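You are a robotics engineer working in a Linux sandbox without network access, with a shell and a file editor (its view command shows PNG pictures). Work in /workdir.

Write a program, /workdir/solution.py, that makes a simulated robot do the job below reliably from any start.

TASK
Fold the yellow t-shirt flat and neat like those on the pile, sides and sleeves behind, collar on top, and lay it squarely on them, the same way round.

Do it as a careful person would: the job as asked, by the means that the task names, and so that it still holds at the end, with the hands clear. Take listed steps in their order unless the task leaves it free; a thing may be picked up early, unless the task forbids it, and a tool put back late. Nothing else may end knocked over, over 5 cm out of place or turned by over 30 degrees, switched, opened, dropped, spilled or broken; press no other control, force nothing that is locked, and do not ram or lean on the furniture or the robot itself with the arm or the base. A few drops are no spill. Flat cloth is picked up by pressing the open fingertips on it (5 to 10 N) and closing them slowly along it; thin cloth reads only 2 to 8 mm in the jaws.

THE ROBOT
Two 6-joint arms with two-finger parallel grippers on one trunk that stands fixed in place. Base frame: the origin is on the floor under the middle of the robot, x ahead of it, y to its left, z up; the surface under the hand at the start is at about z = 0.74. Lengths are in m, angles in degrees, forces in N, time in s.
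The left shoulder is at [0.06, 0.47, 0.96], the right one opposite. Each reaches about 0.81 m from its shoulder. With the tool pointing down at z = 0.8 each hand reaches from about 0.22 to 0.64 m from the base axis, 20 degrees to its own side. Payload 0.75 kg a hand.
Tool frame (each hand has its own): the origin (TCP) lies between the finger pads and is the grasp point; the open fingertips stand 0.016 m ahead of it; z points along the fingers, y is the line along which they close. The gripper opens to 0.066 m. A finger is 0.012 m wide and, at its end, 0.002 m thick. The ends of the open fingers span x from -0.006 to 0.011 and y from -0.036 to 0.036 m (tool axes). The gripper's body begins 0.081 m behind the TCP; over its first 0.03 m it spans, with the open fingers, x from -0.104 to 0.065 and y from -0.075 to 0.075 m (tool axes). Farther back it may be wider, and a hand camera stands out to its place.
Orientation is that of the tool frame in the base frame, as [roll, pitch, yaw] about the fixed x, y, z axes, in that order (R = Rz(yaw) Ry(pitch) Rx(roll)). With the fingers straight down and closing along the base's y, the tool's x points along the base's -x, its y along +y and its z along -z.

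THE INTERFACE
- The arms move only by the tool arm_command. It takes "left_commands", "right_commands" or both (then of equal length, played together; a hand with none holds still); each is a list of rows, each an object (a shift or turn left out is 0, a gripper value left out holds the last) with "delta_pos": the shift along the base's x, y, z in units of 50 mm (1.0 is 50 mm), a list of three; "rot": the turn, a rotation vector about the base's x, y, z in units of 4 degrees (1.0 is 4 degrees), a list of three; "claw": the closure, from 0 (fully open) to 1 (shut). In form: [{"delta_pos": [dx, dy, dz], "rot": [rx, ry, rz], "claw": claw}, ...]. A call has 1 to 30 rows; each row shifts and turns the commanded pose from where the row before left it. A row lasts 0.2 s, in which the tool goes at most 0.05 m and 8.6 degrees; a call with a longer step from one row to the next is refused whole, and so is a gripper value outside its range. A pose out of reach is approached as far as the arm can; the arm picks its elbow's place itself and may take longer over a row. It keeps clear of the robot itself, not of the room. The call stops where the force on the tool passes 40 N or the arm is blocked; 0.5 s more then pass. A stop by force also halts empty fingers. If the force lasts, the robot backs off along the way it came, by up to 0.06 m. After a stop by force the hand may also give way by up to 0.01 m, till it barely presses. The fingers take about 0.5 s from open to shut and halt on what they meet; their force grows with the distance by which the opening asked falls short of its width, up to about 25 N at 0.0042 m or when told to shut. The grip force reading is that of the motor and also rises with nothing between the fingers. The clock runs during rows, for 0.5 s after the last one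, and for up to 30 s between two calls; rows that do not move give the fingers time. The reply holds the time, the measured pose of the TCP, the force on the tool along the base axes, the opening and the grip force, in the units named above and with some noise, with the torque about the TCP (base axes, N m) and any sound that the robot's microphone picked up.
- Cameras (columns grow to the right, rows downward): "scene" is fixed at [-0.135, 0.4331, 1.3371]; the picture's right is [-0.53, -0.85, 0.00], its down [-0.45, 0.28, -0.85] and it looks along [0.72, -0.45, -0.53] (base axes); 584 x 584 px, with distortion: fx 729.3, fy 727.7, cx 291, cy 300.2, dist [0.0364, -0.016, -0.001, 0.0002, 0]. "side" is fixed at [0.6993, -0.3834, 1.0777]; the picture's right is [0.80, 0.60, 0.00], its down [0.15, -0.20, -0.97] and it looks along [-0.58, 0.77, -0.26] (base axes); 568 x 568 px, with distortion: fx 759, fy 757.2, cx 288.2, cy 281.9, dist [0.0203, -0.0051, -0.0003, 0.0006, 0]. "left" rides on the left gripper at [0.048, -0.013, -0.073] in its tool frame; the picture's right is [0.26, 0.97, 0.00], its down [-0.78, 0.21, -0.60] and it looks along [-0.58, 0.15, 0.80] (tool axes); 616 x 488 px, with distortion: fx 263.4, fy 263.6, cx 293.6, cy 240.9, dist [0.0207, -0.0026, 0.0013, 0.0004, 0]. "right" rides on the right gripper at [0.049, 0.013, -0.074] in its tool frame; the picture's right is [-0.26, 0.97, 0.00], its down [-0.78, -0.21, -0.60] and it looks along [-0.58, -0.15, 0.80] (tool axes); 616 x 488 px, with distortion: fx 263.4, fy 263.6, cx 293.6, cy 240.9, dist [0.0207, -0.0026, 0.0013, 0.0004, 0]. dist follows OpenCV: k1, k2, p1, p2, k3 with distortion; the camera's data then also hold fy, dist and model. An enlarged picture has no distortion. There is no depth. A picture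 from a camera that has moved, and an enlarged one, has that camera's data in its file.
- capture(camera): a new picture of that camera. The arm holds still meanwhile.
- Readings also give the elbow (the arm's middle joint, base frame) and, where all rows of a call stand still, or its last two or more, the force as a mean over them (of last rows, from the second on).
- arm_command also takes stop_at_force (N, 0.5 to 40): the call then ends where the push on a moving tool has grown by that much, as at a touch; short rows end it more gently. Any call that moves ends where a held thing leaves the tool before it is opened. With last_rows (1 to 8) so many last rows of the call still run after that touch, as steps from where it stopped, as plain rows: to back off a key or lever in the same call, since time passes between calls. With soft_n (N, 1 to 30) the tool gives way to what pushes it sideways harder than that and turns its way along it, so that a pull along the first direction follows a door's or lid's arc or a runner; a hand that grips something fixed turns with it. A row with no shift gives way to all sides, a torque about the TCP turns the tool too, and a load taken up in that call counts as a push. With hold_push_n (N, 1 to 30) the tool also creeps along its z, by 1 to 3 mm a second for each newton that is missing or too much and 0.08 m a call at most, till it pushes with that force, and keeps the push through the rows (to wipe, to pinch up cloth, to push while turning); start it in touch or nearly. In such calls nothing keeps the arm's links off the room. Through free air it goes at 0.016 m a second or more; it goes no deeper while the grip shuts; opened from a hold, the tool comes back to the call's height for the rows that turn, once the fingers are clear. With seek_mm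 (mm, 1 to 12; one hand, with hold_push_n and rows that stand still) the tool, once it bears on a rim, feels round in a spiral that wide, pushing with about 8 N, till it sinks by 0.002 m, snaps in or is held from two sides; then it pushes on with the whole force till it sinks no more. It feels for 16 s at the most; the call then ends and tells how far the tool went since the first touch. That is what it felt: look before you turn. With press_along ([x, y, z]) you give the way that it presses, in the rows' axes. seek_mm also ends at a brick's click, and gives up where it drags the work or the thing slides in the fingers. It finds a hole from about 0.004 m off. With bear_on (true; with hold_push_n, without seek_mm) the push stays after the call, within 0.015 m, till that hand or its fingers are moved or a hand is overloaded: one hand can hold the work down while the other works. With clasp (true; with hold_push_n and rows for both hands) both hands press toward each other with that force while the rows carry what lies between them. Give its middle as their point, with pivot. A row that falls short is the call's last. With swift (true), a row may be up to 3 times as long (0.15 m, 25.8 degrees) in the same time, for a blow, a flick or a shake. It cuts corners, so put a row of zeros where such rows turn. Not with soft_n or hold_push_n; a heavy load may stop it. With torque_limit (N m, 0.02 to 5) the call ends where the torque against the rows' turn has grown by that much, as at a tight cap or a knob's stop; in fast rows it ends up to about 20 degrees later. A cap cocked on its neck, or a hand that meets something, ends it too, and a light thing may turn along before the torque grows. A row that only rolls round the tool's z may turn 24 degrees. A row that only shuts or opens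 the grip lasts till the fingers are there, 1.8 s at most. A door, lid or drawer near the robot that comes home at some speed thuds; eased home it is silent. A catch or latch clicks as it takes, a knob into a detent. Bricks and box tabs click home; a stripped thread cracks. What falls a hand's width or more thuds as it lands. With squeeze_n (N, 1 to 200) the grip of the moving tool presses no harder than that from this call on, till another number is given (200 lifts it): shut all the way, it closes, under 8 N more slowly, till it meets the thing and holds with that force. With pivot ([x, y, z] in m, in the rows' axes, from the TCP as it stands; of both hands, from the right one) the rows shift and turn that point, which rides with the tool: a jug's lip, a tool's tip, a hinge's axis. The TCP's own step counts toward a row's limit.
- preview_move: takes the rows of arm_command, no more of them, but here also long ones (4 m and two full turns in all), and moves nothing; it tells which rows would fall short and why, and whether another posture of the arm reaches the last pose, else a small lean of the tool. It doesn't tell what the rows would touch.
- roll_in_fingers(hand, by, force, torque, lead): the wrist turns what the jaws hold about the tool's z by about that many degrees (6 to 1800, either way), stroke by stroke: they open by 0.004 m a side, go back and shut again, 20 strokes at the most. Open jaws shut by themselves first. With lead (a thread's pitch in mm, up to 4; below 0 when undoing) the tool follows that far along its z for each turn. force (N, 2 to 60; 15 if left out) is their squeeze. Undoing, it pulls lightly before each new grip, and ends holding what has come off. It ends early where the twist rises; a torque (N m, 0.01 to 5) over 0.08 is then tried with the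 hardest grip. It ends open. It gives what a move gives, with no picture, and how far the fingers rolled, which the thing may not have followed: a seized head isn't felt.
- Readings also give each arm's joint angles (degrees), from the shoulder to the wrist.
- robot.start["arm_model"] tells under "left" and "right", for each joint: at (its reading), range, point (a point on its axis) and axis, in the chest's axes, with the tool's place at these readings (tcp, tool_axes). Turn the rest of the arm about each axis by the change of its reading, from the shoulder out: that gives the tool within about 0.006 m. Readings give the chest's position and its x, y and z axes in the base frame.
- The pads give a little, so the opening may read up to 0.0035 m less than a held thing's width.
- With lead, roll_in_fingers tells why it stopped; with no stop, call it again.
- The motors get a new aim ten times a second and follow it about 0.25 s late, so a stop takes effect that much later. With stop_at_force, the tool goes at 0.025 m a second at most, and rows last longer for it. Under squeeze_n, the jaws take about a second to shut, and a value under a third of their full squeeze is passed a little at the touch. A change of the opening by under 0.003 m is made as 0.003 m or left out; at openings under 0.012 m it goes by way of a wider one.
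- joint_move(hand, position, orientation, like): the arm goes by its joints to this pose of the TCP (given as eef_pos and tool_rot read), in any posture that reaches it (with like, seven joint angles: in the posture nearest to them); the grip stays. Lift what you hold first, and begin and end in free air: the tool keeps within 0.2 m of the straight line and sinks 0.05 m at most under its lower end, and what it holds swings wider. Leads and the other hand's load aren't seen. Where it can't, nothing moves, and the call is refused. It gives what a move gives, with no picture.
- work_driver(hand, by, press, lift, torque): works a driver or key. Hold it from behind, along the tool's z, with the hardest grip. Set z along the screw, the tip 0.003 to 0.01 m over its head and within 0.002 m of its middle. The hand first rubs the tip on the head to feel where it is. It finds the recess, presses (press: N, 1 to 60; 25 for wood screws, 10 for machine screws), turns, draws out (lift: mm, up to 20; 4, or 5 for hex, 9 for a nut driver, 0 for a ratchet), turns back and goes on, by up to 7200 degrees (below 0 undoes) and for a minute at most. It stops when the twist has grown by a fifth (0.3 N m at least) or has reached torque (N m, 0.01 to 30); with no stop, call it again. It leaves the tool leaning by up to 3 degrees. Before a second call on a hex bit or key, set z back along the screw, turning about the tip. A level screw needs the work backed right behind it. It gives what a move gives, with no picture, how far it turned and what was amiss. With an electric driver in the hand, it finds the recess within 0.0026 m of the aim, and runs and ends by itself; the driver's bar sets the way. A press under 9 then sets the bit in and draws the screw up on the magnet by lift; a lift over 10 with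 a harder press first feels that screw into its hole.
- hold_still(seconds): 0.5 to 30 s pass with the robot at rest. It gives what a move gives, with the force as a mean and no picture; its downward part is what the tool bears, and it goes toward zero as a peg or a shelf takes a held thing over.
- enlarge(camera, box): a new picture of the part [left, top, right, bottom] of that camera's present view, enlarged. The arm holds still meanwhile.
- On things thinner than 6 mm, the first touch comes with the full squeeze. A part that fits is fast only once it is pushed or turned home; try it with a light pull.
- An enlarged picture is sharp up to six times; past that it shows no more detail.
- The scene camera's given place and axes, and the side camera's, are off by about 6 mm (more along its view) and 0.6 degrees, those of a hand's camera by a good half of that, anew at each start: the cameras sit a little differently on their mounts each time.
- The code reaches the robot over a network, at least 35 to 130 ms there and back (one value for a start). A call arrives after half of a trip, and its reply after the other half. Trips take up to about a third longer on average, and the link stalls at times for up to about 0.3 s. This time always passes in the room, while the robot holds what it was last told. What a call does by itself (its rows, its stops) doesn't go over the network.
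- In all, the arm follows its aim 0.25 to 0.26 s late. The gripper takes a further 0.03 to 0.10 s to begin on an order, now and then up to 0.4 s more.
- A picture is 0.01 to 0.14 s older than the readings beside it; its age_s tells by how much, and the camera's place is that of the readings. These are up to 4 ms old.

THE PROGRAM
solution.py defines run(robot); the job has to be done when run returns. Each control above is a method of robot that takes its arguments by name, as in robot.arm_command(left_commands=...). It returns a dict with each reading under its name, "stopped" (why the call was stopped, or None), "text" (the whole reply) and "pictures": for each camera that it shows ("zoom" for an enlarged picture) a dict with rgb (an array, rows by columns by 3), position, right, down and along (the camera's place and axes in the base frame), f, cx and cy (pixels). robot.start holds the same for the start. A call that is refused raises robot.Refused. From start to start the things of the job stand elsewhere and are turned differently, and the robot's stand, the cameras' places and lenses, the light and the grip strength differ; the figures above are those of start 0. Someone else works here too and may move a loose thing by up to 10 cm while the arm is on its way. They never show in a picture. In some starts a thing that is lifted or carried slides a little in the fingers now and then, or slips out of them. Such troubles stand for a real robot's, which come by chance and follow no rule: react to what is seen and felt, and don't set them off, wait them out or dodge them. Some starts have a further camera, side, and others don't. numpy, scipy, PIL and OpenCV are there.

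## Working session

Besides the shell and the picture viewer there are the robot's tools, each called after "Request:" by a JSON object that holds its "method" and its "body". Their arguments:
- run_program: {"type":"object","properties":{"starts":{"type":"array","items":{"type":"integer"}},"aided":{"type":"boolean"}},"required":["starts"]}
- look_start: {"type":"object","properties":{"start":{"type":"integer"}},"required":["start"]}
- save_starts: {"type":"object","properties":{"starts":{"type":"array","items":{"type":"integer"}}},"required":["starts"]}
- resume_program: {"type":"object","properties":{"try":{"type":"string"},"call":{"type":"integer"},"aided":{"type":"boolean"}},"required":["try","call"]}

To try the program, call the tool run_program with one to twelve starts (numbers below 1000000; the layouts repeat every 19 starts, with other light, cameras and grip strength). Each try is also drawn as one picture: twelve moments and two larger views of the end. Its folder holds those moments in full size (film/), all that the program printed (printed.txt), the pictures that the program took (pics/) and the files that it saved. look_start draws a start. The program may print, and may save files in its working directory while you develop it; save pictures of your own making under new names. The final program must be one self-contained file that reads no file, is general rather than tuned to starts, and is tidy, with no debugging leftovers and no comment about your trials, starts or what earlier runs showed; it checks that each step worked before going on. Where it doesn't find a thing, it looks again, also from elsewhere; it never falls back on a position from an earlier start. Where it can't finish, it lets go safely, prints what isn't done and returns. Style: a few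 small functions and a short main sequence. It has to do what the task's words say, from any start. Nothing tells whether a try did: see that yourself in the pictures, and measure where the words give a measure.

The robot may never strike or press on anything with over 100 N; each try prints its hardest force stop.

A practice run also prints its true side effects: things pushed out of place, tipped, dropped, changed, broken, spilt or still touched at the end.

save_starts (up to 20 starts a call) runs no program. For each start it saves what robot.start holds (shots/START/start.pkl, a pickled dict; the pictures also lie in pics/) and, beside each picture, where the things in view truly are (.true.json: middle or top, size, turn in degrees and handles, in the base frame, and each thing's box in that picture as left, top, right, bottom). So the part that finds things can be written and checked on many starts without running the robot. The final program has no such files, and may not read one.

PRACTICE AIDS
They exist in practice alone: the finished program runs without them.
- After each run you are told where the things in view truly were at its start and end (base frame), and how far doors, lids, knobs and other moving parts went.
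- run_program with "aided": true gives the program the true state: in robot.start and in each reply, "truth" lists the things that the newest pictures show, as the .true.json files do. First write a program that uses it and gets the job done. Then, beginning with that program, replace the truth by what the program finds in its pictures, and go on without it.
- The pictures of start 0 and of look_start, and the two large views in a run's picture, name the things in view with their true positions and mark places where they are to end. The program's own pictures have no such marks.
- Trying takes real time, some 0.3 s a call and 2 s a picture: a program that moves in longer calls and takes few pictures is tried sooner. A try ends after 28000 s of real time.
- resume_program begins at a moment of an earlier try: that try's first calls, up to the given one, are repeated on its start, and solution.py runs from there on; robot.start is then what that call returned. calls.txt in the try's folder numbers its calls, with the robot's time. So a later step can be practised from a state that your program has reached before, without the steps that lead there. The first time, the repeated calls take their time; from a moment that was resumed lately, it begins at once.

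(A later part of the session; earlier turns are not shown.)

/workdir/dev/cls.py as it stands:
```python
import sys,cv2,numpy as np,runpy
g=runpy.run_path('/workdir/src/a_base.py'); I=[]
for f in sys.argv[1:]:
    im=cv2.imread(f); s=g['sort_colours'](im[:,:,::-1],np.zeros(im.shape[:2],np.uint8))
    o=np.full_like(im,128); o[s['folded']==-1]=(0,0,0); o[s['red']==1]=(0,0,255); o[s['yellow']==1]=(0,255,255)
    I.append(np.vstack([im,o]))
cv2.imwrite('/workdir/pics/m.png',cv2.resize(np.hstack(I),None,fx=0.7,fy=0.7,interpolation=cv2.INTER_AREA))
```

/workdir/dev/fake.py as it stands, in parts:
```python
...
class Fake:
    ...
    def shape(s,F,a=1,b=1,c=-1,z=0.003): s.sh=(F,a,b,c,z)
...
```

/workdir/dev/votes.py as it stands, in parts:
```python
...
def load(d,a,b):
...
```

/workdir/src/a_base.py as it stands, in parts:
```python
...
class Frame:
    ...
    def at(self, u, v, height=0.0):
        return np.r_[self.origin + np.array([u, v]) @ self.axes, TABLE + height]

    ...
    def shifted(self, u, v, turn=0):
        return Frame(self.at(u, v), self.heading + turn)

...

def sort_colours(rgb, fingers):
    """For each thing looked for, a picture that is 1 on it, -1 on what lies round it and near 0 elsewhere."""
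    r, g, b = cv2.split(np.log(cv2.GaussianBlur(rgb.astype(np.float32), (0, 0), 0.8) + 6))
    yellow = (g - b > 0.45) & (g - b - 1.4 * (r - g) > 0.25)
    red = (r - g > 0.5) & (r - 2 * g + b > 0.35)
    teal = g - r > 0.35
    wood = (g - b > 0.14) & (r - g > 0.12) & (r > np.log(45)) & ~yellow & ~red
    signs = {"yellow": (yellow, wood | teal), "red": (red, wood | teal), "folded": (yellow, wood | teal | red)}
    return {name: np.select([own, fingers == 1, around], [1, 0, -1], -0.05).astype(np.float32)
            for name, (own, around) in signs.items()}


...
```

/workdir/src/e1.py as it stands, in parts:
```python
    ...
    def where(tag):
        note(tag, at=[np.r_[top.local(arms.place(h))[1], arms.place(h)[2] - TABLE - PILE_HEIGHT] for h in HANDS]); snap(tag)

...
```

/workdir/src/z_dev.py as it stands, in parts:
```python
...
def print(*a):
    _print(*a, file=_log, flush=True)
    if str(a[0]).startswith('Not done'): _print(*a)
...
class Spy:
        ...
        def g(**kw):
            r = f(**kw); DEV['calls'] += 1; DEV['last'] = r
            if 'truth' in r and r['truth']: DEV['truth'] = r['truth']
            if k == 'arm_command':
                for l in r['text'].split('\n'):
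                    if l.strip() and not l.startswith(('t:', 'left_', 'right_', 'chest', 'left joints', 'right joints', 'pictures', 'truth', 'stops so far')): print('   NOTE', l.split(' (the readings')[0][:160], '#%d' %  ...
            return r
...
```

View /workdir/pics/m.png

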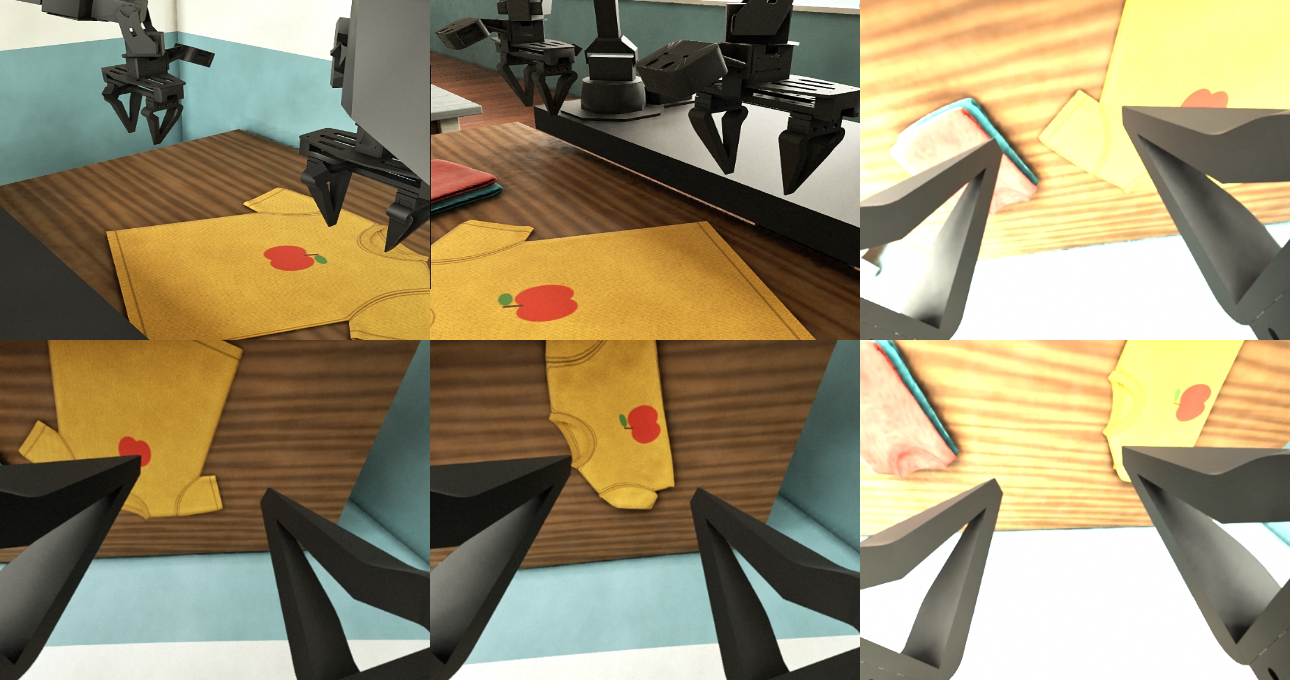

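Request:
{"method": "save_starts", "body": {"starts": [1000,1001,1002,1003,1004,1005,1006,1007,1008,1009,1010,1011,1012,1013,1014,1015,1016,1017,1018,1019]}}

```text
shots/1000: start.pkl, pics/000_scene.true.json, pics/000_right.true.json, pics/000_left.true.json, pics/000_side.true.json
shots/1001: start.pkl, pics/000_scene.true.json, pics/000_right.true.json, pics/000_left.true.json, pics/000_side.true.json
shots/1002: start.pkl, pics/000_scene.true.json, pics/000_right.true.json, pics/000_left.true.json, pics/000_side.true.json
shots/1003: start.pkl, pics/000_scene.true.json, pics/000_right.true.json, pics/000_left.true.json, pics/000_side.true.json
shots/1004: start.pkl, pics/000_scene.true.json, pics/000_right.true.json, pics/000_left.true.json, pics/000_side.true.json
shots/1005: start.pkl, pics/000_scene.true.json, pics/000_right.true.json, pics/000_left.true.json, pics/000_side.true.json
shots/1006: start.pkl, pics/000_scene.true.json, pics/000_right.true.json, pics/000_left.true.json, pics/000_side.true.json
shots/1007: start.pkl, pics/000_scene.true.json, pics/000_right.true.json, pics/000_left.true.json, pics/000_side.true.json
shots/1008: start.pkl, pics/000_scene.true.json, pics/000_right.true.json, pics/000_left.true.json, pics/000_side.true.json
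shots/1009: start.pkl, pics/000_scene.true.json, pics/000_right.true.json, pics/000_left.true.json, pics/000_side.true.json
shots/1010: start.pkl, pics/000_scene.true.json, pics/000_right.true.json, pics/000_left.true.json, pics/000_side.true.json
shots/1011: start.pkl, pics/000_scene.true.json, pics/000_right.true.json, pics/000_left.true.json, pics/000_side.true.json
shots/1012: start.pkl, pics/000_scene.true.json, pics/000_right.true.json, pics/000_left.true.json, pics/000_side.true.json
shots/1013: start.pkl, pics/000_scene.true.json, pics/000_right.true.json, pics/000_left.true.json, pics/000_side.true.json
shots/1014: start.pkl, pics/000_scene.true.json, pics/000_right.true.json, pics/000_left.true.json, pics/000_side.true.json
shots/1015: start.pkl, pics/000_scene.true.json, pics/000_right.true.json, pics/000_left.true.json, pics/000_side.true.json
shots/1016: start.pkl, pics/000_scene.true.json, pics/000_right.true.json, pics/000_left.true.json, pics/000_side.true.json
shots/1017: start.pkl, pics/000_scene.true.json, pics/000_right.true.json, pics/000_left.true.json, pics/000_side.true.json
shots/1018: start.pkl, pics/000_scene.true.json, pics/000_right.true.json, pics/000_left.true.json, pics/000_side.true.json
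shots/1019: start.pkl, pics/000_scene.true.json, pics/000_right.true.json, pics/000_left.true.json, pics/000_side.true.json
```

```bash
cd /workdir; cat runs/052_start169/pics/000_right.json | head -50; python - <<'E'
import glob,cv2,numpy as np
for r in ('052_start169','052_start159'):
  for h in ('right','left'):
    o=[]
    for f in sorted(glob.glob('runs/'+r+'/pics/*_'+h+'.png'))[:22]:
        im=cv2.imread(f).astype(float); im=im if h=='right' else im[:,::-1]
        o.append('%3.0f/%3.0f'%(im[170:200,450:600].mean(),im.mean()))
    print(r,h,*o)
E
```

```text
{"position": [0.3234, -0.1746, 1.0441], "right": [0.2536, 0.9672, -0.0125], "down": [0.7821, -0.1974, 0.5911], "along": [0.5692, -0.1597, -0.8065], "f": 263.4, "cx": 293.6, "cy": 240.9, "fy": 263.6, "dist": [0.0207, -0.0026, 0.0013, 0.0004, 0], "model": "radial", "age_s": 0.033}052_start169 right 105/192 104/189  84/192  85/194  89/190  97/184  82/188  90/195  81/183  69/181  89/172  90/193  87/190  80/187  98/198  89/193  99/182 104/183 104/195 101/198 106/202  98/192
052_start169 left  53/ 90  47/ 84  48/102  49/124  25/ 98  52/ 93  53/109  49/123  26/106  28/ 92  50/ 85  48/104  49/118  58/ 88  49/117  49/104  49/ 85
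052_start159 right  95/108  86/113  67/116  62/116  50/115 110/123  84/ 99  80/128  62/109 107/114  58/110  79/125  83/102 104/110  96/114  69/ 99  37/ 95  97/110  81/124  51/101  89/113  74/117
052_start159 left  98/109  67/ 94  81/112  72/116  57/108  76/ 99  66/ 92  65/100  76/118  86/ 91  72/113  72/114  63/ 91  63/105  81/ 96  73/110  81/124  40/ 88  40/ 95
```

Request:
{"method": "save_starts", "body": {"starts": [1020,1021,1022,1023,1024,1025,1026,1027,1028,1029,1030,1031,1032,1033,1034,1035,1036,1037,1038,1039]}}

```text
shots/1020: start.pkl, pics/000_scene.true.json, pics/000_right.true.json, pics/000_left.true.json, pics/000_side.true.json
shots/1021: start.pkl, pics/000_scene.true.json, pics/000_right.true.json, pics/000_left.true.json, pics/000_side.true.json
shots/1022: start.pkl, pics/000_scene.true.json, pics/000_right.true.json, pics/000_left.true.json, pics/000_side.true.json
shots/1023: start.pkl, pics/000_scene.true.json, pics/000_right.true.json, pics/000_left.true.json, pics/000_side.true.json
shots/1024: start.pkl, pics/000_scene.true.json, pics/000_right.true.json, pics/000_left.true.json, pics/000_side.true.json
shots/1025: start.pkl, pics/000_scene.true.json, pics/000_right.true.json, pics/000_left.true.json, pics/000_side.true.json
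shots/1026: start.pkl, pics/000_scene.true.json, pics/000_right.true.json, pics/000_left.true.json, pics/000_side.true.json
shots/1027: start.pkl, pics/000_scene.true.json, pics/000_right.true.json, pics/000_left.true.json, pics/000_side.true.json
shots/1028: start.pkl, pics/000_scene.true.json, pics/000_right.true.json, pics/000_left.true.json, pics/000_side.true.json
shots/1029: start.pkl, pics/000_scene.true.json, pics/000_right.true.json, pics/000_left.true.json, pics/000_side.true.json
shots/1030: start.pkl, pics/000_scene.true.json, pics/000_right.true.json, pics/000_left.true.json, pics/000_side.true.json
shots/1031: start.pkl, pics/000_scene.true.json, pics/000_right.true.json, pics/000_left.true.json, pics/000_side.true.json
shots/1032: start.pkl, pics/000_scene.true.json, pics/000_right.true.json, pics/000_left.true.json, pics/000_side.true.json
shots/1033: start.pkl, pics/000_scene.true.json, pics/000_right.true.json, pics/000_left.true.json, pics/000_side.true.json
shots/1034: start.pkl, pics/000_scene.true.json, pics/000_right.true.json, pics/000_left.true.json, pics/000_side.true.json
shots/1035: start.pkl, pics/000_scene.true.json, pics/000_right.true.json, pics/000_left.true.json, pics/000_side.true.json
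shots/1036: start.pkl, pics/000_scene.true.json, pics/000_right.true.json, pics/000_left.true.json, pics/000_side.true.json
shots/1037: start.pkl, pics/000_scene.true.json, pics/000_right.true.json, pics/000_left.true.json, pics/000_side.true.json
shots/1038: start.pkl, pics/000_scene.true.json, pics/000_right.true.json, pics/000_left.true.json, pics/000_side.true.json
shots/1039: start.pkl, pics/000_scene.true.json, pics/000_right.true.json, pics/000_left.true.json, pics/000_side.true.json
```

Request:
{"method": "save_starts", "body": {"starts": [1040,1041,1042,1043,1044,1045,1046,1047,1048,1049,1050,1051,1052,1053,1054,1055,1056,1057,1058,1059]}}

```text
shots/1040: start.pkl, pics/000_scene.true.json, pics/000_right.true.json, pics/000_left.true.json, pics/000_side.true.json
shots/1041: start.pkl, pics/000_scene.true.json, pics/000_right.true.json, pics/000_left.true.json, pics/000_side.true.json
shots/1042: start.pkl, pics/000_scene.true.json, pics/000_right.true.json, pics/000_left.true.json, pics/000_side.true.json
shots/1043: start.pkl, pics/000_scene.true.json, pics/000_right.true.json, pics/000_left.true.json, pics/000_side.true.json
shots/1044: start.pkl, pics/000_scene.true.json, pics/000_right.true.json, pics/000_left.true.json, pics/000_side.true.json
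shots/1045: start.pkl, pics/000_scene.true.json, pics/000_right.true.json, pics/000_left.true.json, pics/000_side.true.json
shots/1046: start.pkl, pics/000_scene.true.json, pics/000_right.true.json, pics/000_left.true.json, pics/000_side.true.json
shots/1047: start.pkl, pics/000_scene.true.json, pics/000_right.true.json, pics/000_left.true.json, pics/000_side.true.json
shots/1048: start.pkl, pics/000_scene.true.json, pics/000_right.true.json, pics/000_left.true.json, pics/000_side.true.json
shots/1049: start.pkl, pics/000_scene.true.json, pics/000_right.true.json, pics/000_left.true.json, pics/000_side.true.json
shots/1050: start.pkl, pics/000_scene.true.json, pics/000_right.true.json, pics/000_left.true.json, pics/000_side.true.json
shots/1051: start.pkl, pics/000_scene.true.json, pics/000_right.true.json, pics/000_left.true.json, pics/000_side.true.json
shots/1052: start.pkl, pics/000_scene.true.json, pics/000_right.true.json, pics/000_left.true.json, pics/000_side.true.json
shots/1053: start.pkl, pics/000_scene.true.json, pics/000_right.true.json, pics/000_left.true.json, pics/000_side.true.json
shots/1054: start.pkl, pics/000_scene.true.json, pics/000_right.true.json, pics/000_left.true.json, pics/000_side.true.json
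shots/1055: start.pkl, pics/000_scene.true.json, pics/000_right.true.json, pics/000_left.true.json, pics/000_side.true.json
shots/1056: start.pkl, pics/000_scene.true.json, pics/000_right.true.json, pics/000_left.true.json, pics/000_side.true.json
shots/1057: start.pkl, pics/000_scene.true.json, pics/000_right.true.json, pics/000_left.true.json, pics/000_side.true.json
shots/1058: start.pkl, pics/000_scene.true.json, pics/000_right.true.json, pics/000_left.true.json, pics/000_side.true.json
shots/1059: start.pkl, pics/000_scene.true.json, pics/000_right.true.json, pics/000_left.true.json, pics/000_side.true.json
```

Request:
{"method": "save_starts", "body": {"starts": [1060,1061,1062,1063,1064,1065,1066,1067,1068,1069,1070,1071,1072,1073,1074,1075,1076,1077,1078,1079]}}

```text
shots/1060: start.pkl, pics/000_scene.true.json, pics/000_right.true.json, pics/000_left.true.json, pics/000_side.true.json
shots/1061: start.pkl, pics/000_scene.true.json, pics/000_right.true.json, pics/000_left.true.json, pics/000_side.true.json
shots/1062: start.pkl, pics/000_scene.true.json, pics/000_right.true.json, pics/000_left.true.json, pics/000_side.true.json
shots/1063: start.pkl, pics/000_scene.true.json, pics/000_right.true.json, pics/000_left.true.json, pics/000_side.true.json
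shots/1064: start.pkl, pics/000_scene.true.json, pics/000_right.true.json, pics/000_left.true.json, pics/000_side.true.json
shots/1065: start.pkl, pics/000_scene.true.json, pics/000_right.true.json, pics/000_left.true.json, pics/000_side.true.json
shots/1066: start.pkl, pics/000_scene.true.json, pics/000_right.true.json, pics/000_left.true.json, pics/000_side.true.json
shots/1067: start.pkl, pics/000_scene.true.json, pics/000_right.true.json, pics/000_left.true.json, pics/000_side.true.json
shots/1068: start.pkl, pics/000_scene.true.json, pics/000_right.true.json, pics/000_left.true.json, pics/000_side.true.json
shots/1069: start.pkl, pics/000_scene.true.json, pics/000_right.true.json, pics/000_left.true.json, pics/000_side.true.json
shots/1070: start.pkl, pics/000_scene.true.json, pics/000_right.true.json, pics/000_left.true.json, pics/000_side.true.json
shots/1071: start.pkl, pics/000_scene.true.json, pics/000_right.true.json, pics/000_left.true.json, pics/000_side.true.json
shots/1072: start.pkl, pics/000_scene.true.json, pics/000_right.true.json, pics/000_left.true.json, pics/000_side.true.json
shots/1073: start.pkl, pics/000_scene.true.json, pics/000_right.true.json, pics/000_left.true.json, pics/000_side.true.json
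shots/1074: start.pkl, pics/000_scene.true.json, pics/000_right.true.json, pics/000_left.true.json, pics/000_side.true.json
shots/1075: start.pkl, pics/000_scene.true.json, pics/000_right.true.json, pics/000_left.true.json, pics/000_side.true.json
shots/1076: start.pkl, pics/000_scene.true.json, pics/000_right.true.json, pics/000_left.true.json, pics/000_side.true.json
shots/1077: start.pkl, pics/000_scene.true.json, pics/000_right.true.json, pics/000_left.true.json, pics/000_side.true.json
shots/1078: start.pkl, pics/000_scene.true.json, pics/000_right.true.json, pics/000_left.true.json, pics/000_side.true.json
shots/1079: start.pkl, pics/000_scene.true.json, pics/000_right.true.json, pics/000_left.true.json, pics/000_side.true.json
```

Request:
{"method": "save_starts", "body": {"starts": [1080,1081,1082,1083,1084,1085,1086,1087,1088,1089,1090,1091,1092,1093,1094,1095,1096,1097,1098,1099]}}

```text
shots/1080: start.pkl, pics/000_scene.true.json, pics/000_right.true.json, pics/000_left.true.json, pics/000_side.true.json
shots/1081: start.pkl, pics/000_scene.true.json, pics/000_right.true.json, pics/000_left.true.json, pics/000_side.true.json
shots/1082: start.pkl, pics/000_scene.true.json, pics/000_right.true.json, pics/000_left.true.json, pics/000_side.true.json
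shots/1083: start.pkl, pics/000_scene.true.json, pics/000_right.true.json, pics/000_left.true.json, pics/000_side.true.json
shots/1084: start.pkl, pics/000_scene.true.json, pics/000_right.true.json, pics/000_left.true.json, pics/000_side.true.json
shots/1085: start.pkl, pics/000_scene.true.json, pics/000_right.true.json, pics/000_left.true.json, pics/000_side.true.json
shots/1086: start.pkl, pics/000_scene.true.json, pics/000_right.true.json, pics/000_left.true.json, pics/000_side.true.json
shots/1087: start.pkl, pics/000_scene.true.json, pics/000_right.true.json, pics/000_left.true.json, pics/000_side.true.json
shots/1088: start.pkl, pics/000_scene.true.json, pics/000_right.true.json, pics/000_left.true.json, pics/000_side.true.json
shots/1089: start.pkl, pics/000_scene.true.json, pics/000_right.true.json, pics/000_left.true.json, pics/000_side.true.json
shots/1090: start.pkl, pics/000_scene.true.json, pics/000_right.true.json, pics/000_left.true.json, pics/000_side.true.json
shots/1091: start.pkl, pics/000_scene.true.json, pics/000_right.true.json, pics/000_left.true.json, pics/000_side.true.json
shots/1092: start.pkl, pics/000_scene.true.json, pics/000_right.true.json, pics/000_left.true.json, pics/000_side.true.json
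shots/1093: start.pkl, pics/000_scene.true.json, pics/000_right.true.json, pics/000_left.true.json, pics/000_side.true.json
shots/1094: start.pkl, pics/000_scene.true.json, pics/000_right.true.json, pics/000_left.true.json, pics/000_side.true.json
shots/1095: start.pkl, pics/000_scene.true.json, pics/000_right.true.json, pics/000_left.true.json, pics/000_side.true.json
shots/1096: start.pkl, pics/000_scene.true.json, pics/000_right.true.json, pics/000_left.true.json, pics/000_side.true.json
shots/1097: start.pkl, pics/000_scene.true.json, pics/000_right.true.json, pics/000_left.true.json, pics/000_side.true.json
shots/1098: start.pkl, pics/000_scene.true.json, pics/000_right.true.json, pics/000_left.true.json, pics/000_side.true.json
shots/1099: start.pkl, pics/000_scene.true.json, pics/000_right.true.json, pics/000_left.true.json, pics/000_side.true.json
```

```bash
cd /workdir; cat > dev/expo.py <<'E'
import glob,cv2,numpy as np,os
S={}
for r in sorted(glob.glob('/workdir/runs/*')): S[int(r.split('start')[1])]=r
for r in glob.glob('/workdir/shots/*'): S[int(r.split('/')[-1])]=r
R=[]
for s,r in sorted(S.items()):
    o=[s,s%19]
    for f in ('left','right','scene'):
        im=cv2.imread(r+'/pics/000_'+f+'.png'); y=cv2.cvtColor(im,cv2.COLOR_BGR2GRAY); h,w=y.shape
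        o+=[y.mean(),np.median(y),np.median(y[h//4:3*h//4,w//4:3*w//4]),100*(im.max(2)>=252).mean()]
    R.append(o)
R=np.array(R); np.set_printoptions(precision=0,suppress=True,linewidth=200,threshold=9999); print(len(R))
for c in (2,6,10): o=np.argsort(-R[:,c]); print(R[np.r_[o[:7],o[-3:]]])
print(R.mean(0),R.std(0))
E
python dev/expo.py
```

```text
[ WARN:0@2.528] global loadsave.cpp:275 findDecoder imread_('/workdir/runs/041_start42/pics/000_left.png'): can't open/read file: check file path/integrity
Traceback (most recent call last):
  File "/workdir/dev/expo.py", line 9, in <module>
    im=cv2.imread(r+'/pics/000_'+f+'.png'); y=cv2.cvtColor(im,cv2.COLOR_BGR2GRAY); h,w=y.shape
                                              ~~~~~~~~~~~~^^^^^^^^^^^^^^^^^^^^^^^
cv2.error: OpenCV(4.12.0) /io/opencv/modules/imgproc/src/color.cpp:199: error: (-215:Assertion failed) !_src.empty() in function 'cvtColor'
```

```bash
cd /workdir; sed -i "s|S\[int(r.split('start')\[1\])\]=r|S.update({int(r.split('start')[1]):r} if os.path.exists(r+'/pics/000_left.png') else {})|" dev/expo.py; python dev/expo.py
```

```text
233
[[ 116.    2.  135.  119.  120.   18.  112.  103.  100.    0.   85.   70.   61.    0.]
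 [1040.   14.  134.  129.  121.   19.  139.  139.  131.   12.  113.   93.   77.    1.]
 [1024.   17.  129.  116.  114.   13.  104.   90.   94.    0.  128.  119.  132.    7.]
 [1065.    1.  124.  111.  120.    5.  108.   94.  103.    0.  110.  109.   97.    0.]
 [  61.    4.  123.  114.  115.   12.  109.  102.  104.    0.  133.  151.  155.    0.]
 [1061.   16.  123.  113.  113.   10.  105.   97.   90.    0.  111.  120.  121.    0.]
 [ 124.   10.  121.  109.  111.    1.   98.   89.   92.    0.  121.  114.  112.    0.]
 [ 122.    8.   70.   60.   65.    0.   81.   71.   73.    0.   71.   74.   72.    0.]
 [1077.   13.   64.   56.   61.    0.   90.   82.   84.    0.   90.   91.   70.    0.]
 [   2.    2.   63.   51.   57.    0.   86.   73.   72.    0.   65.   46.   40.    0.]]
[[ 169.   17.   96.   85.   83.    0.  201.  235.  234.   66.  128.  126.  110.    5.]
 [1040.   14.  134.  129.  121.   19.  139.  139.  131.   12.  113.   93.   77.    1.]
 [1053.    8.  120.  112.  108.    1.  129.  123.  124.    3.  119.  126.  131.    1.]
 [1042.   16.  104.   92.   94.    0.  126.  113.  114.   25.  104.  107.  104.    0.]
 [1093.   10.  115.  105.  110.    1.  119.  113.  117.    9.   87.   72.   74.    0.]
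 [1092.    9.  100.   92.   90.    0.  119.  121.  110.    0.   96.   95.   90.    0.]
 [  25.    6.  116.  102.  106.    2.  118.  109.  103.    0.  103.   99.   92.    0.]
 [ 145.   12.   88.   74.   76.    0.   74.   63.   76.    0.  128.  134.  146.   19.]
 [ 153.    1.  106.   90.  105.    1.   72.   50.   73.    0.  100.   96.   81.    0.]
 [ 139.    6.   92.   79.   81.    0.   71.   61.   65.    0.   80.   81.  101.    0.]]
[[1083.    0.  105.   91.   88.    0.   95.   78.   84.    0.  141.  122.  176.   17.]
 [  61.    4.  123.  114.  115.   12.  109.  102.  104.    0.  133.  151.  155.    0.]
 [1094.   11.   94.   86.   88.    0.  117.  115.  107.    1.  133.  135.  117.   11.]
 [  16.   16.   92.   80.   80.    0.   84.   76.   74.    0.  131.  128.  158.    9.]
 [  19.    0.   93.   83.   83.    0.  110.   98.  107.    4.  130.  121.  111.    8.]
 [  62.    5.   99.   86.   89.    0.  115.  100.   99.    7.  129.  118.  117.   11.]
 [ 159.    7.  116.  112.  107.    0.  114.  115.  109.    0.  129.  126.  119.    4.]
 [  24.    5.   88.   79.   82.    0.   83.   81.   72.    0.   65.   55.   38.    0.]
 [ 136.    3.   87.   78.   78.    0.   94.   89.   87.    0.   63.   55.   47.    0.]
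 [1095.   12.   79.   67.   67.    0.   89.   84.   88.    0.   61.   43.   34.    0.]]
[499.   9.  94.  83.  84.   1.  96.  88.  88.   1.  94.  89.  84.   1.] [479.   6.  13.  12.  12.   2.  13.  16.  15.   5.  16.  19.  27.   2.]
```

Request:
{"method": "save_starts", "body": {"starts": [169]}}

```text
shots/169: start.pkl, pics/000_scene.true.json, pics/000_right.true.json, pics/000_left.true.json, pics/000_side.true.json
```

```bash
cd /workdir; python - <<'E'
import cv2,numpy as np
for f in ('shots/169','runs/052_start169'):
    print([cv2.imread(f+'/pics/000_%s.png'%c).mean().round() for c in ('left','right','scene')])
I=[cv2.resize(cv2.imread(f),(430,340)) for f in ['shots/169/pics/000_right.png']+['shots/%s/pics/000_right.png'%s for s in (1040,1042,1053)]+['shots/%s/pics/000_left.png'%s for s in (1040,1024)]]
cv2.imwrite('/workdir/pics/m.png',np.vstack([np.hstack(I[:3]),np.hstack(I[3:])]))
E
```

```text
[np.float64(90.0), np.float64(192.0), np.float64(121.0)]
[np.float64(90.0), np.float64(192.0), np.float64(121.0)]
```

View /workdir/pics/m.png

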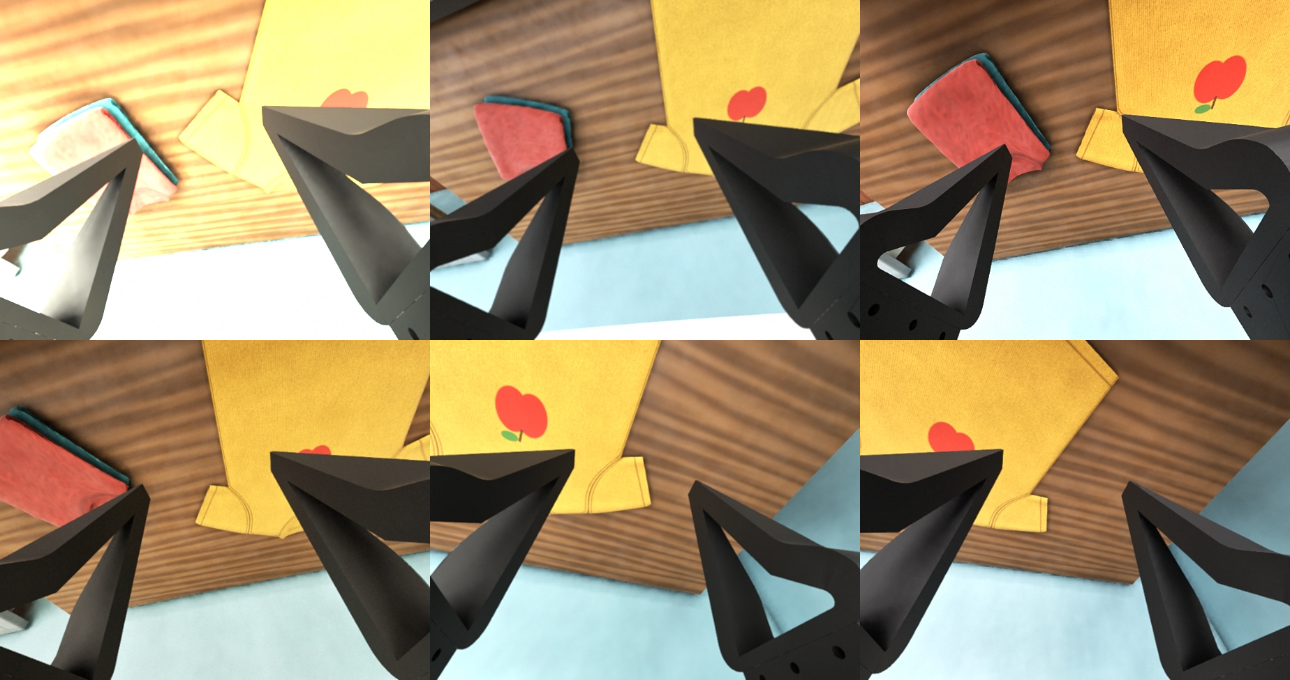

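```bash
cd /workdir; cat > dev/lab169.py <<'E'
import cv2,numpy as np,json,glob,pickle
from scipy.spatial.transform import Rotation as Rot
import runpy; g=runpy.run_path('/workdir/src/a_base.py')
def poly_mask(J,P,z,shape):
    c=(np.c_[P,np.full(len(P),z)]-J['position'])@np.array([J['right'],J['down'],J['along']]).T
    if c[:,2].min()<0.02: return None
    px=c[:,:2]/c[:,2:]*J['f']+[J['cx'],J['cy']]; return cv2.fillPoly(np.zeros(shape,np.uint8),[px.astype(np.int32)],1)
S={'red':[],'wood':[],'yellow':[]}
F=g['Frame']; pile=F((0.502,-0.394),14); box=lambda f,a,b:np.array([f.at(u*a,v*b)[:2] for u,v in((1,1),(1,-1),(-1,-1),(-1,1))])
for f in sorted(glob.glob('/workdir/runs/052_start169/pics/*_right.png'))[1:34]:
    n=int(f.split('/')[-1][:3]); J=json.load(open(f[:-3]+'json')); im=cv2.GaussianBlur(cv2.imread(f)[:,:,::-1].astype(np.float32),(0,0),0.8); sh=im.shape[:2]
    fing=np.zeros(sh,np.uint8)
    for p in g['FINGERS']: cv2.fillPoly(fing,[(np.array(p)*J['f']+[J['cx'],J['cy']]).astype(np.int32)],1)
    def add(k,m):
        if m is not None: S[k].append(im[(m>0)&(fing==0)][::7])
    if n in (31,58,59): continue
    add('red',poly_mask(J,box(pile,0.085,0.065),0.78,sh))
    a,b=poly_mask(J,box(F((0.47,-0.42),0),0.22,0.2),0.74,sh),poly_mask(J,box(pile,0.17,0.15),0.76,sh)
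    if a is not None and b is not None and n>40: add('wood',a&(1-b))
    if n<30: add('yellow',poly_mask(J,box(F((0.247,0.112),-21.5).shifted(0.22,-0.1),0.18,0.04),0.743,sh))
S={k:np.vstack(v) for k,v in S.items()}; pickle.dump(S,open('/workdir/dev/s169.pkl','wb')); print({k:len(v) for k,v in S.items()})
I=[]
for a,b in ((1,2),(1,0)):
    o=np.zeros((512,512,3),np.float32)
    for k,c in (('wood',0),('yellow',1),('red',2)): o[:,:,c]=np.log1p(np.histogram2d(255-S[k][:,b],S[k][:,a],512,[[0,256],[0,256]])[0])*70
    I.append(o.clip(0,255))
cv2.imwrite('/workdir/pics/m.png',np.hstack(I))
for k in S: print(k,np.percentile(S[k],[2,25,50,75,98],axis=0).round().tolist())
E
python dev/lab169.py
```

```text
{'red': 32699, 'wood': 52345, 'yellow': 11385}
red [[229.0, 141.0, 106.0], [254.0, 178.0, 143.0], [255.0, 193.0, 157.0], [255.0, 215.0, 176.0], [255.0, 254.0, 214.0]]
wood [[200.0, 143.0, 91.0], [253.0, 189.0, 121.0], [255.0, 222.0, 144.0], [255.0, 252.0, 168.0], [255.0, 255.0, 202.0]]
yellow [[254.0, 254.0, 99.0], [255.0, 255.0, 143.0], [255.0, 255.0, 157.0], [255.0, 255.0, 168.0], [255.0, 255.0, 192.0]][ WARN:0@0.831] global loadsave.cpp:1063 imwrite_ Unsupported depth image for selected encoder is fallbacked to CV_8U.
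```

View /workdir/pics/m.png

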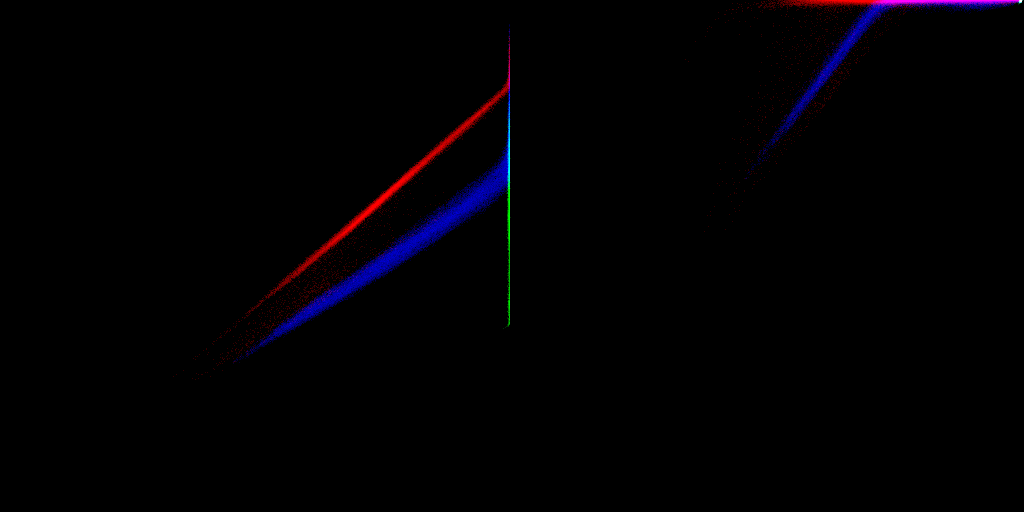

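```bash
cd /workdir; python - <<'E'
import glob,cv2,numpy as np,os,runpy
G=runpy.run_path('/workdir/src/a_base.py'); R=[]
for r in sorted(glob.glob('/workdir/shots/*')):
    im=cv2.imread(r+'/pics/000_right.png')[:,:,::-1]; s=G['sort_colours'](im,np.zeros(im.shape[:2],np.uint8))
    r_,g,b=cv2.split(np.log(cv2.GaussianBlur(im.astype(np.float32),(0,0),0.8))); er=lambda m:cv2.erode(m.astype(np.uint8),np.ones((7,7)))>0
    red=er(s['red']==1); red[:,330:]=0; wood=er((s['red']==-1)&(r_>g)); wood[240:]=0; yel=er(s['yellow']==1)
    if red.sum()<500: continue
    R.append([int(r.split('/')[-1]),*np.percentile((g-b)[red],[5,50,95]),*np.percentile((g-b)[wood],[5,50,95]),*np.percentile((g-b)[yel],[2,50]), (im[yel][:,0]>=250).mean(), (im[red][:,0]>=250).mean(), (im[wood][:,0]>=250).mean()])
R=np.array(R); np.set_printoptions(precision=2,suppress=True,linewidth=200); print(len(R)); print(np.percentile(R,[0,5,25,50,75,95,100],axis=0)); print(np.corrcoef(R[:,2],R[:,5])[0,1], np.percentile(R[:,5]-R[:,2],[0,5,50,95,100]))
E
```

```text
138
[[   0.     -0.01    0.01    0.03    0.17    0.23    0.32    0.72    0.81    0.      0.      0.  ]
 [   6.85    0.03    0.05    0.08    0.18    0.25    0.34    0.76    0.88    0.      0.      0.  ]
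 [  35.25    0.08    0.1     0.13    0.24    0.32    0.41    0.82    0.94    0.      0.      0.  ]
 [1030.5     0.11    0.14    0.17    0.31    0.4     0.48    0.87    0.99    0.      0.      0.  ]
 [1064.75    0.16    0.18    0.22    0.4     0.47    0.54    0.9     1.03    0.      0.      0.  ]
 [1092.15    0.21    0.23    0.26    0.45    0.53    0.64    0.95    1.09    0.02    0.      0.  ]
 [1099.      0.26    0.29    0.32    0.52    0.59    0.74    1.01    1.15    0.72    0.      0.  ]]
0.8030410097782256 [0.15 0.18 0.25 0.35 0.39]
```

```bash
cd /workdir/src; cp a_base.py a_o7.py; cp b_steps.py b_o7.py; python - <<'E'
a=open('a_base.py').read()
def rep(s,o,n):
    assert s.count(o)==1,(s.count(o),o); return s.replace(o,n)
a=rep(a,'''def sort_colours(rgb, fingers):
    """For each thing looked for, a picture that is 1 on it, -1 on what lies round it and near 0 elsewhere."""
    r, g, b = cv2.split(np.log(cv2.GaussianBlur(rgb.astype(np.float32), (0, 0), 0.8) + 6))
''','''def log_colours(rgb):
    """Logarithms of red, green and blue; burnt-out red is made up from how much bluer than wood a pixel is."""
    r, g, b = cv2.split(np.log(cv2.GaussianBlur(rgb.astype(np.float32), (0, 0), 0.8) + 6))
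    full = np.log(256)
    brown = (r - g > 0.05) & (g < full) & (0.2 < g - b) & (g - b < 0.7)
    bluer = (np.median((g - b)[brown]) if brown.any() else 0.4) - (g - b)
    guess = g + np.interp(bluer, [-0.25, -0.12, 0.07, 0.12], [0, 0.35, 0.35, 0.8])
    return np.where((r > full) & (g < full), np.maximum(r, guess), r), g, b


def sort_colours(rgb, fingers):
    """For each thing looked for, a picture that is 1 on it, -1 on what lies round it and near 0 elsewhere."""
    r, g, b = log_colours(rgb)
''')
open('a_base.py','w').write(a)
E
cd ..; python dev/cls.py runs/052_start169/pics/{083,087,006}_right.png; cp pics/m.png pics/m1.png; python dev/cls.py runs/052_start169/pics/{085,076,013}_right.png; python -c "
import cv2,numpy as np
cv2.imwrite('/workdir/pics/m.png',np.vstack([cv2.imread('/workdir/pics/m1.png'),cv2.imread('/workdir/pics/m.png')]))"
```

```text
(no output)
```

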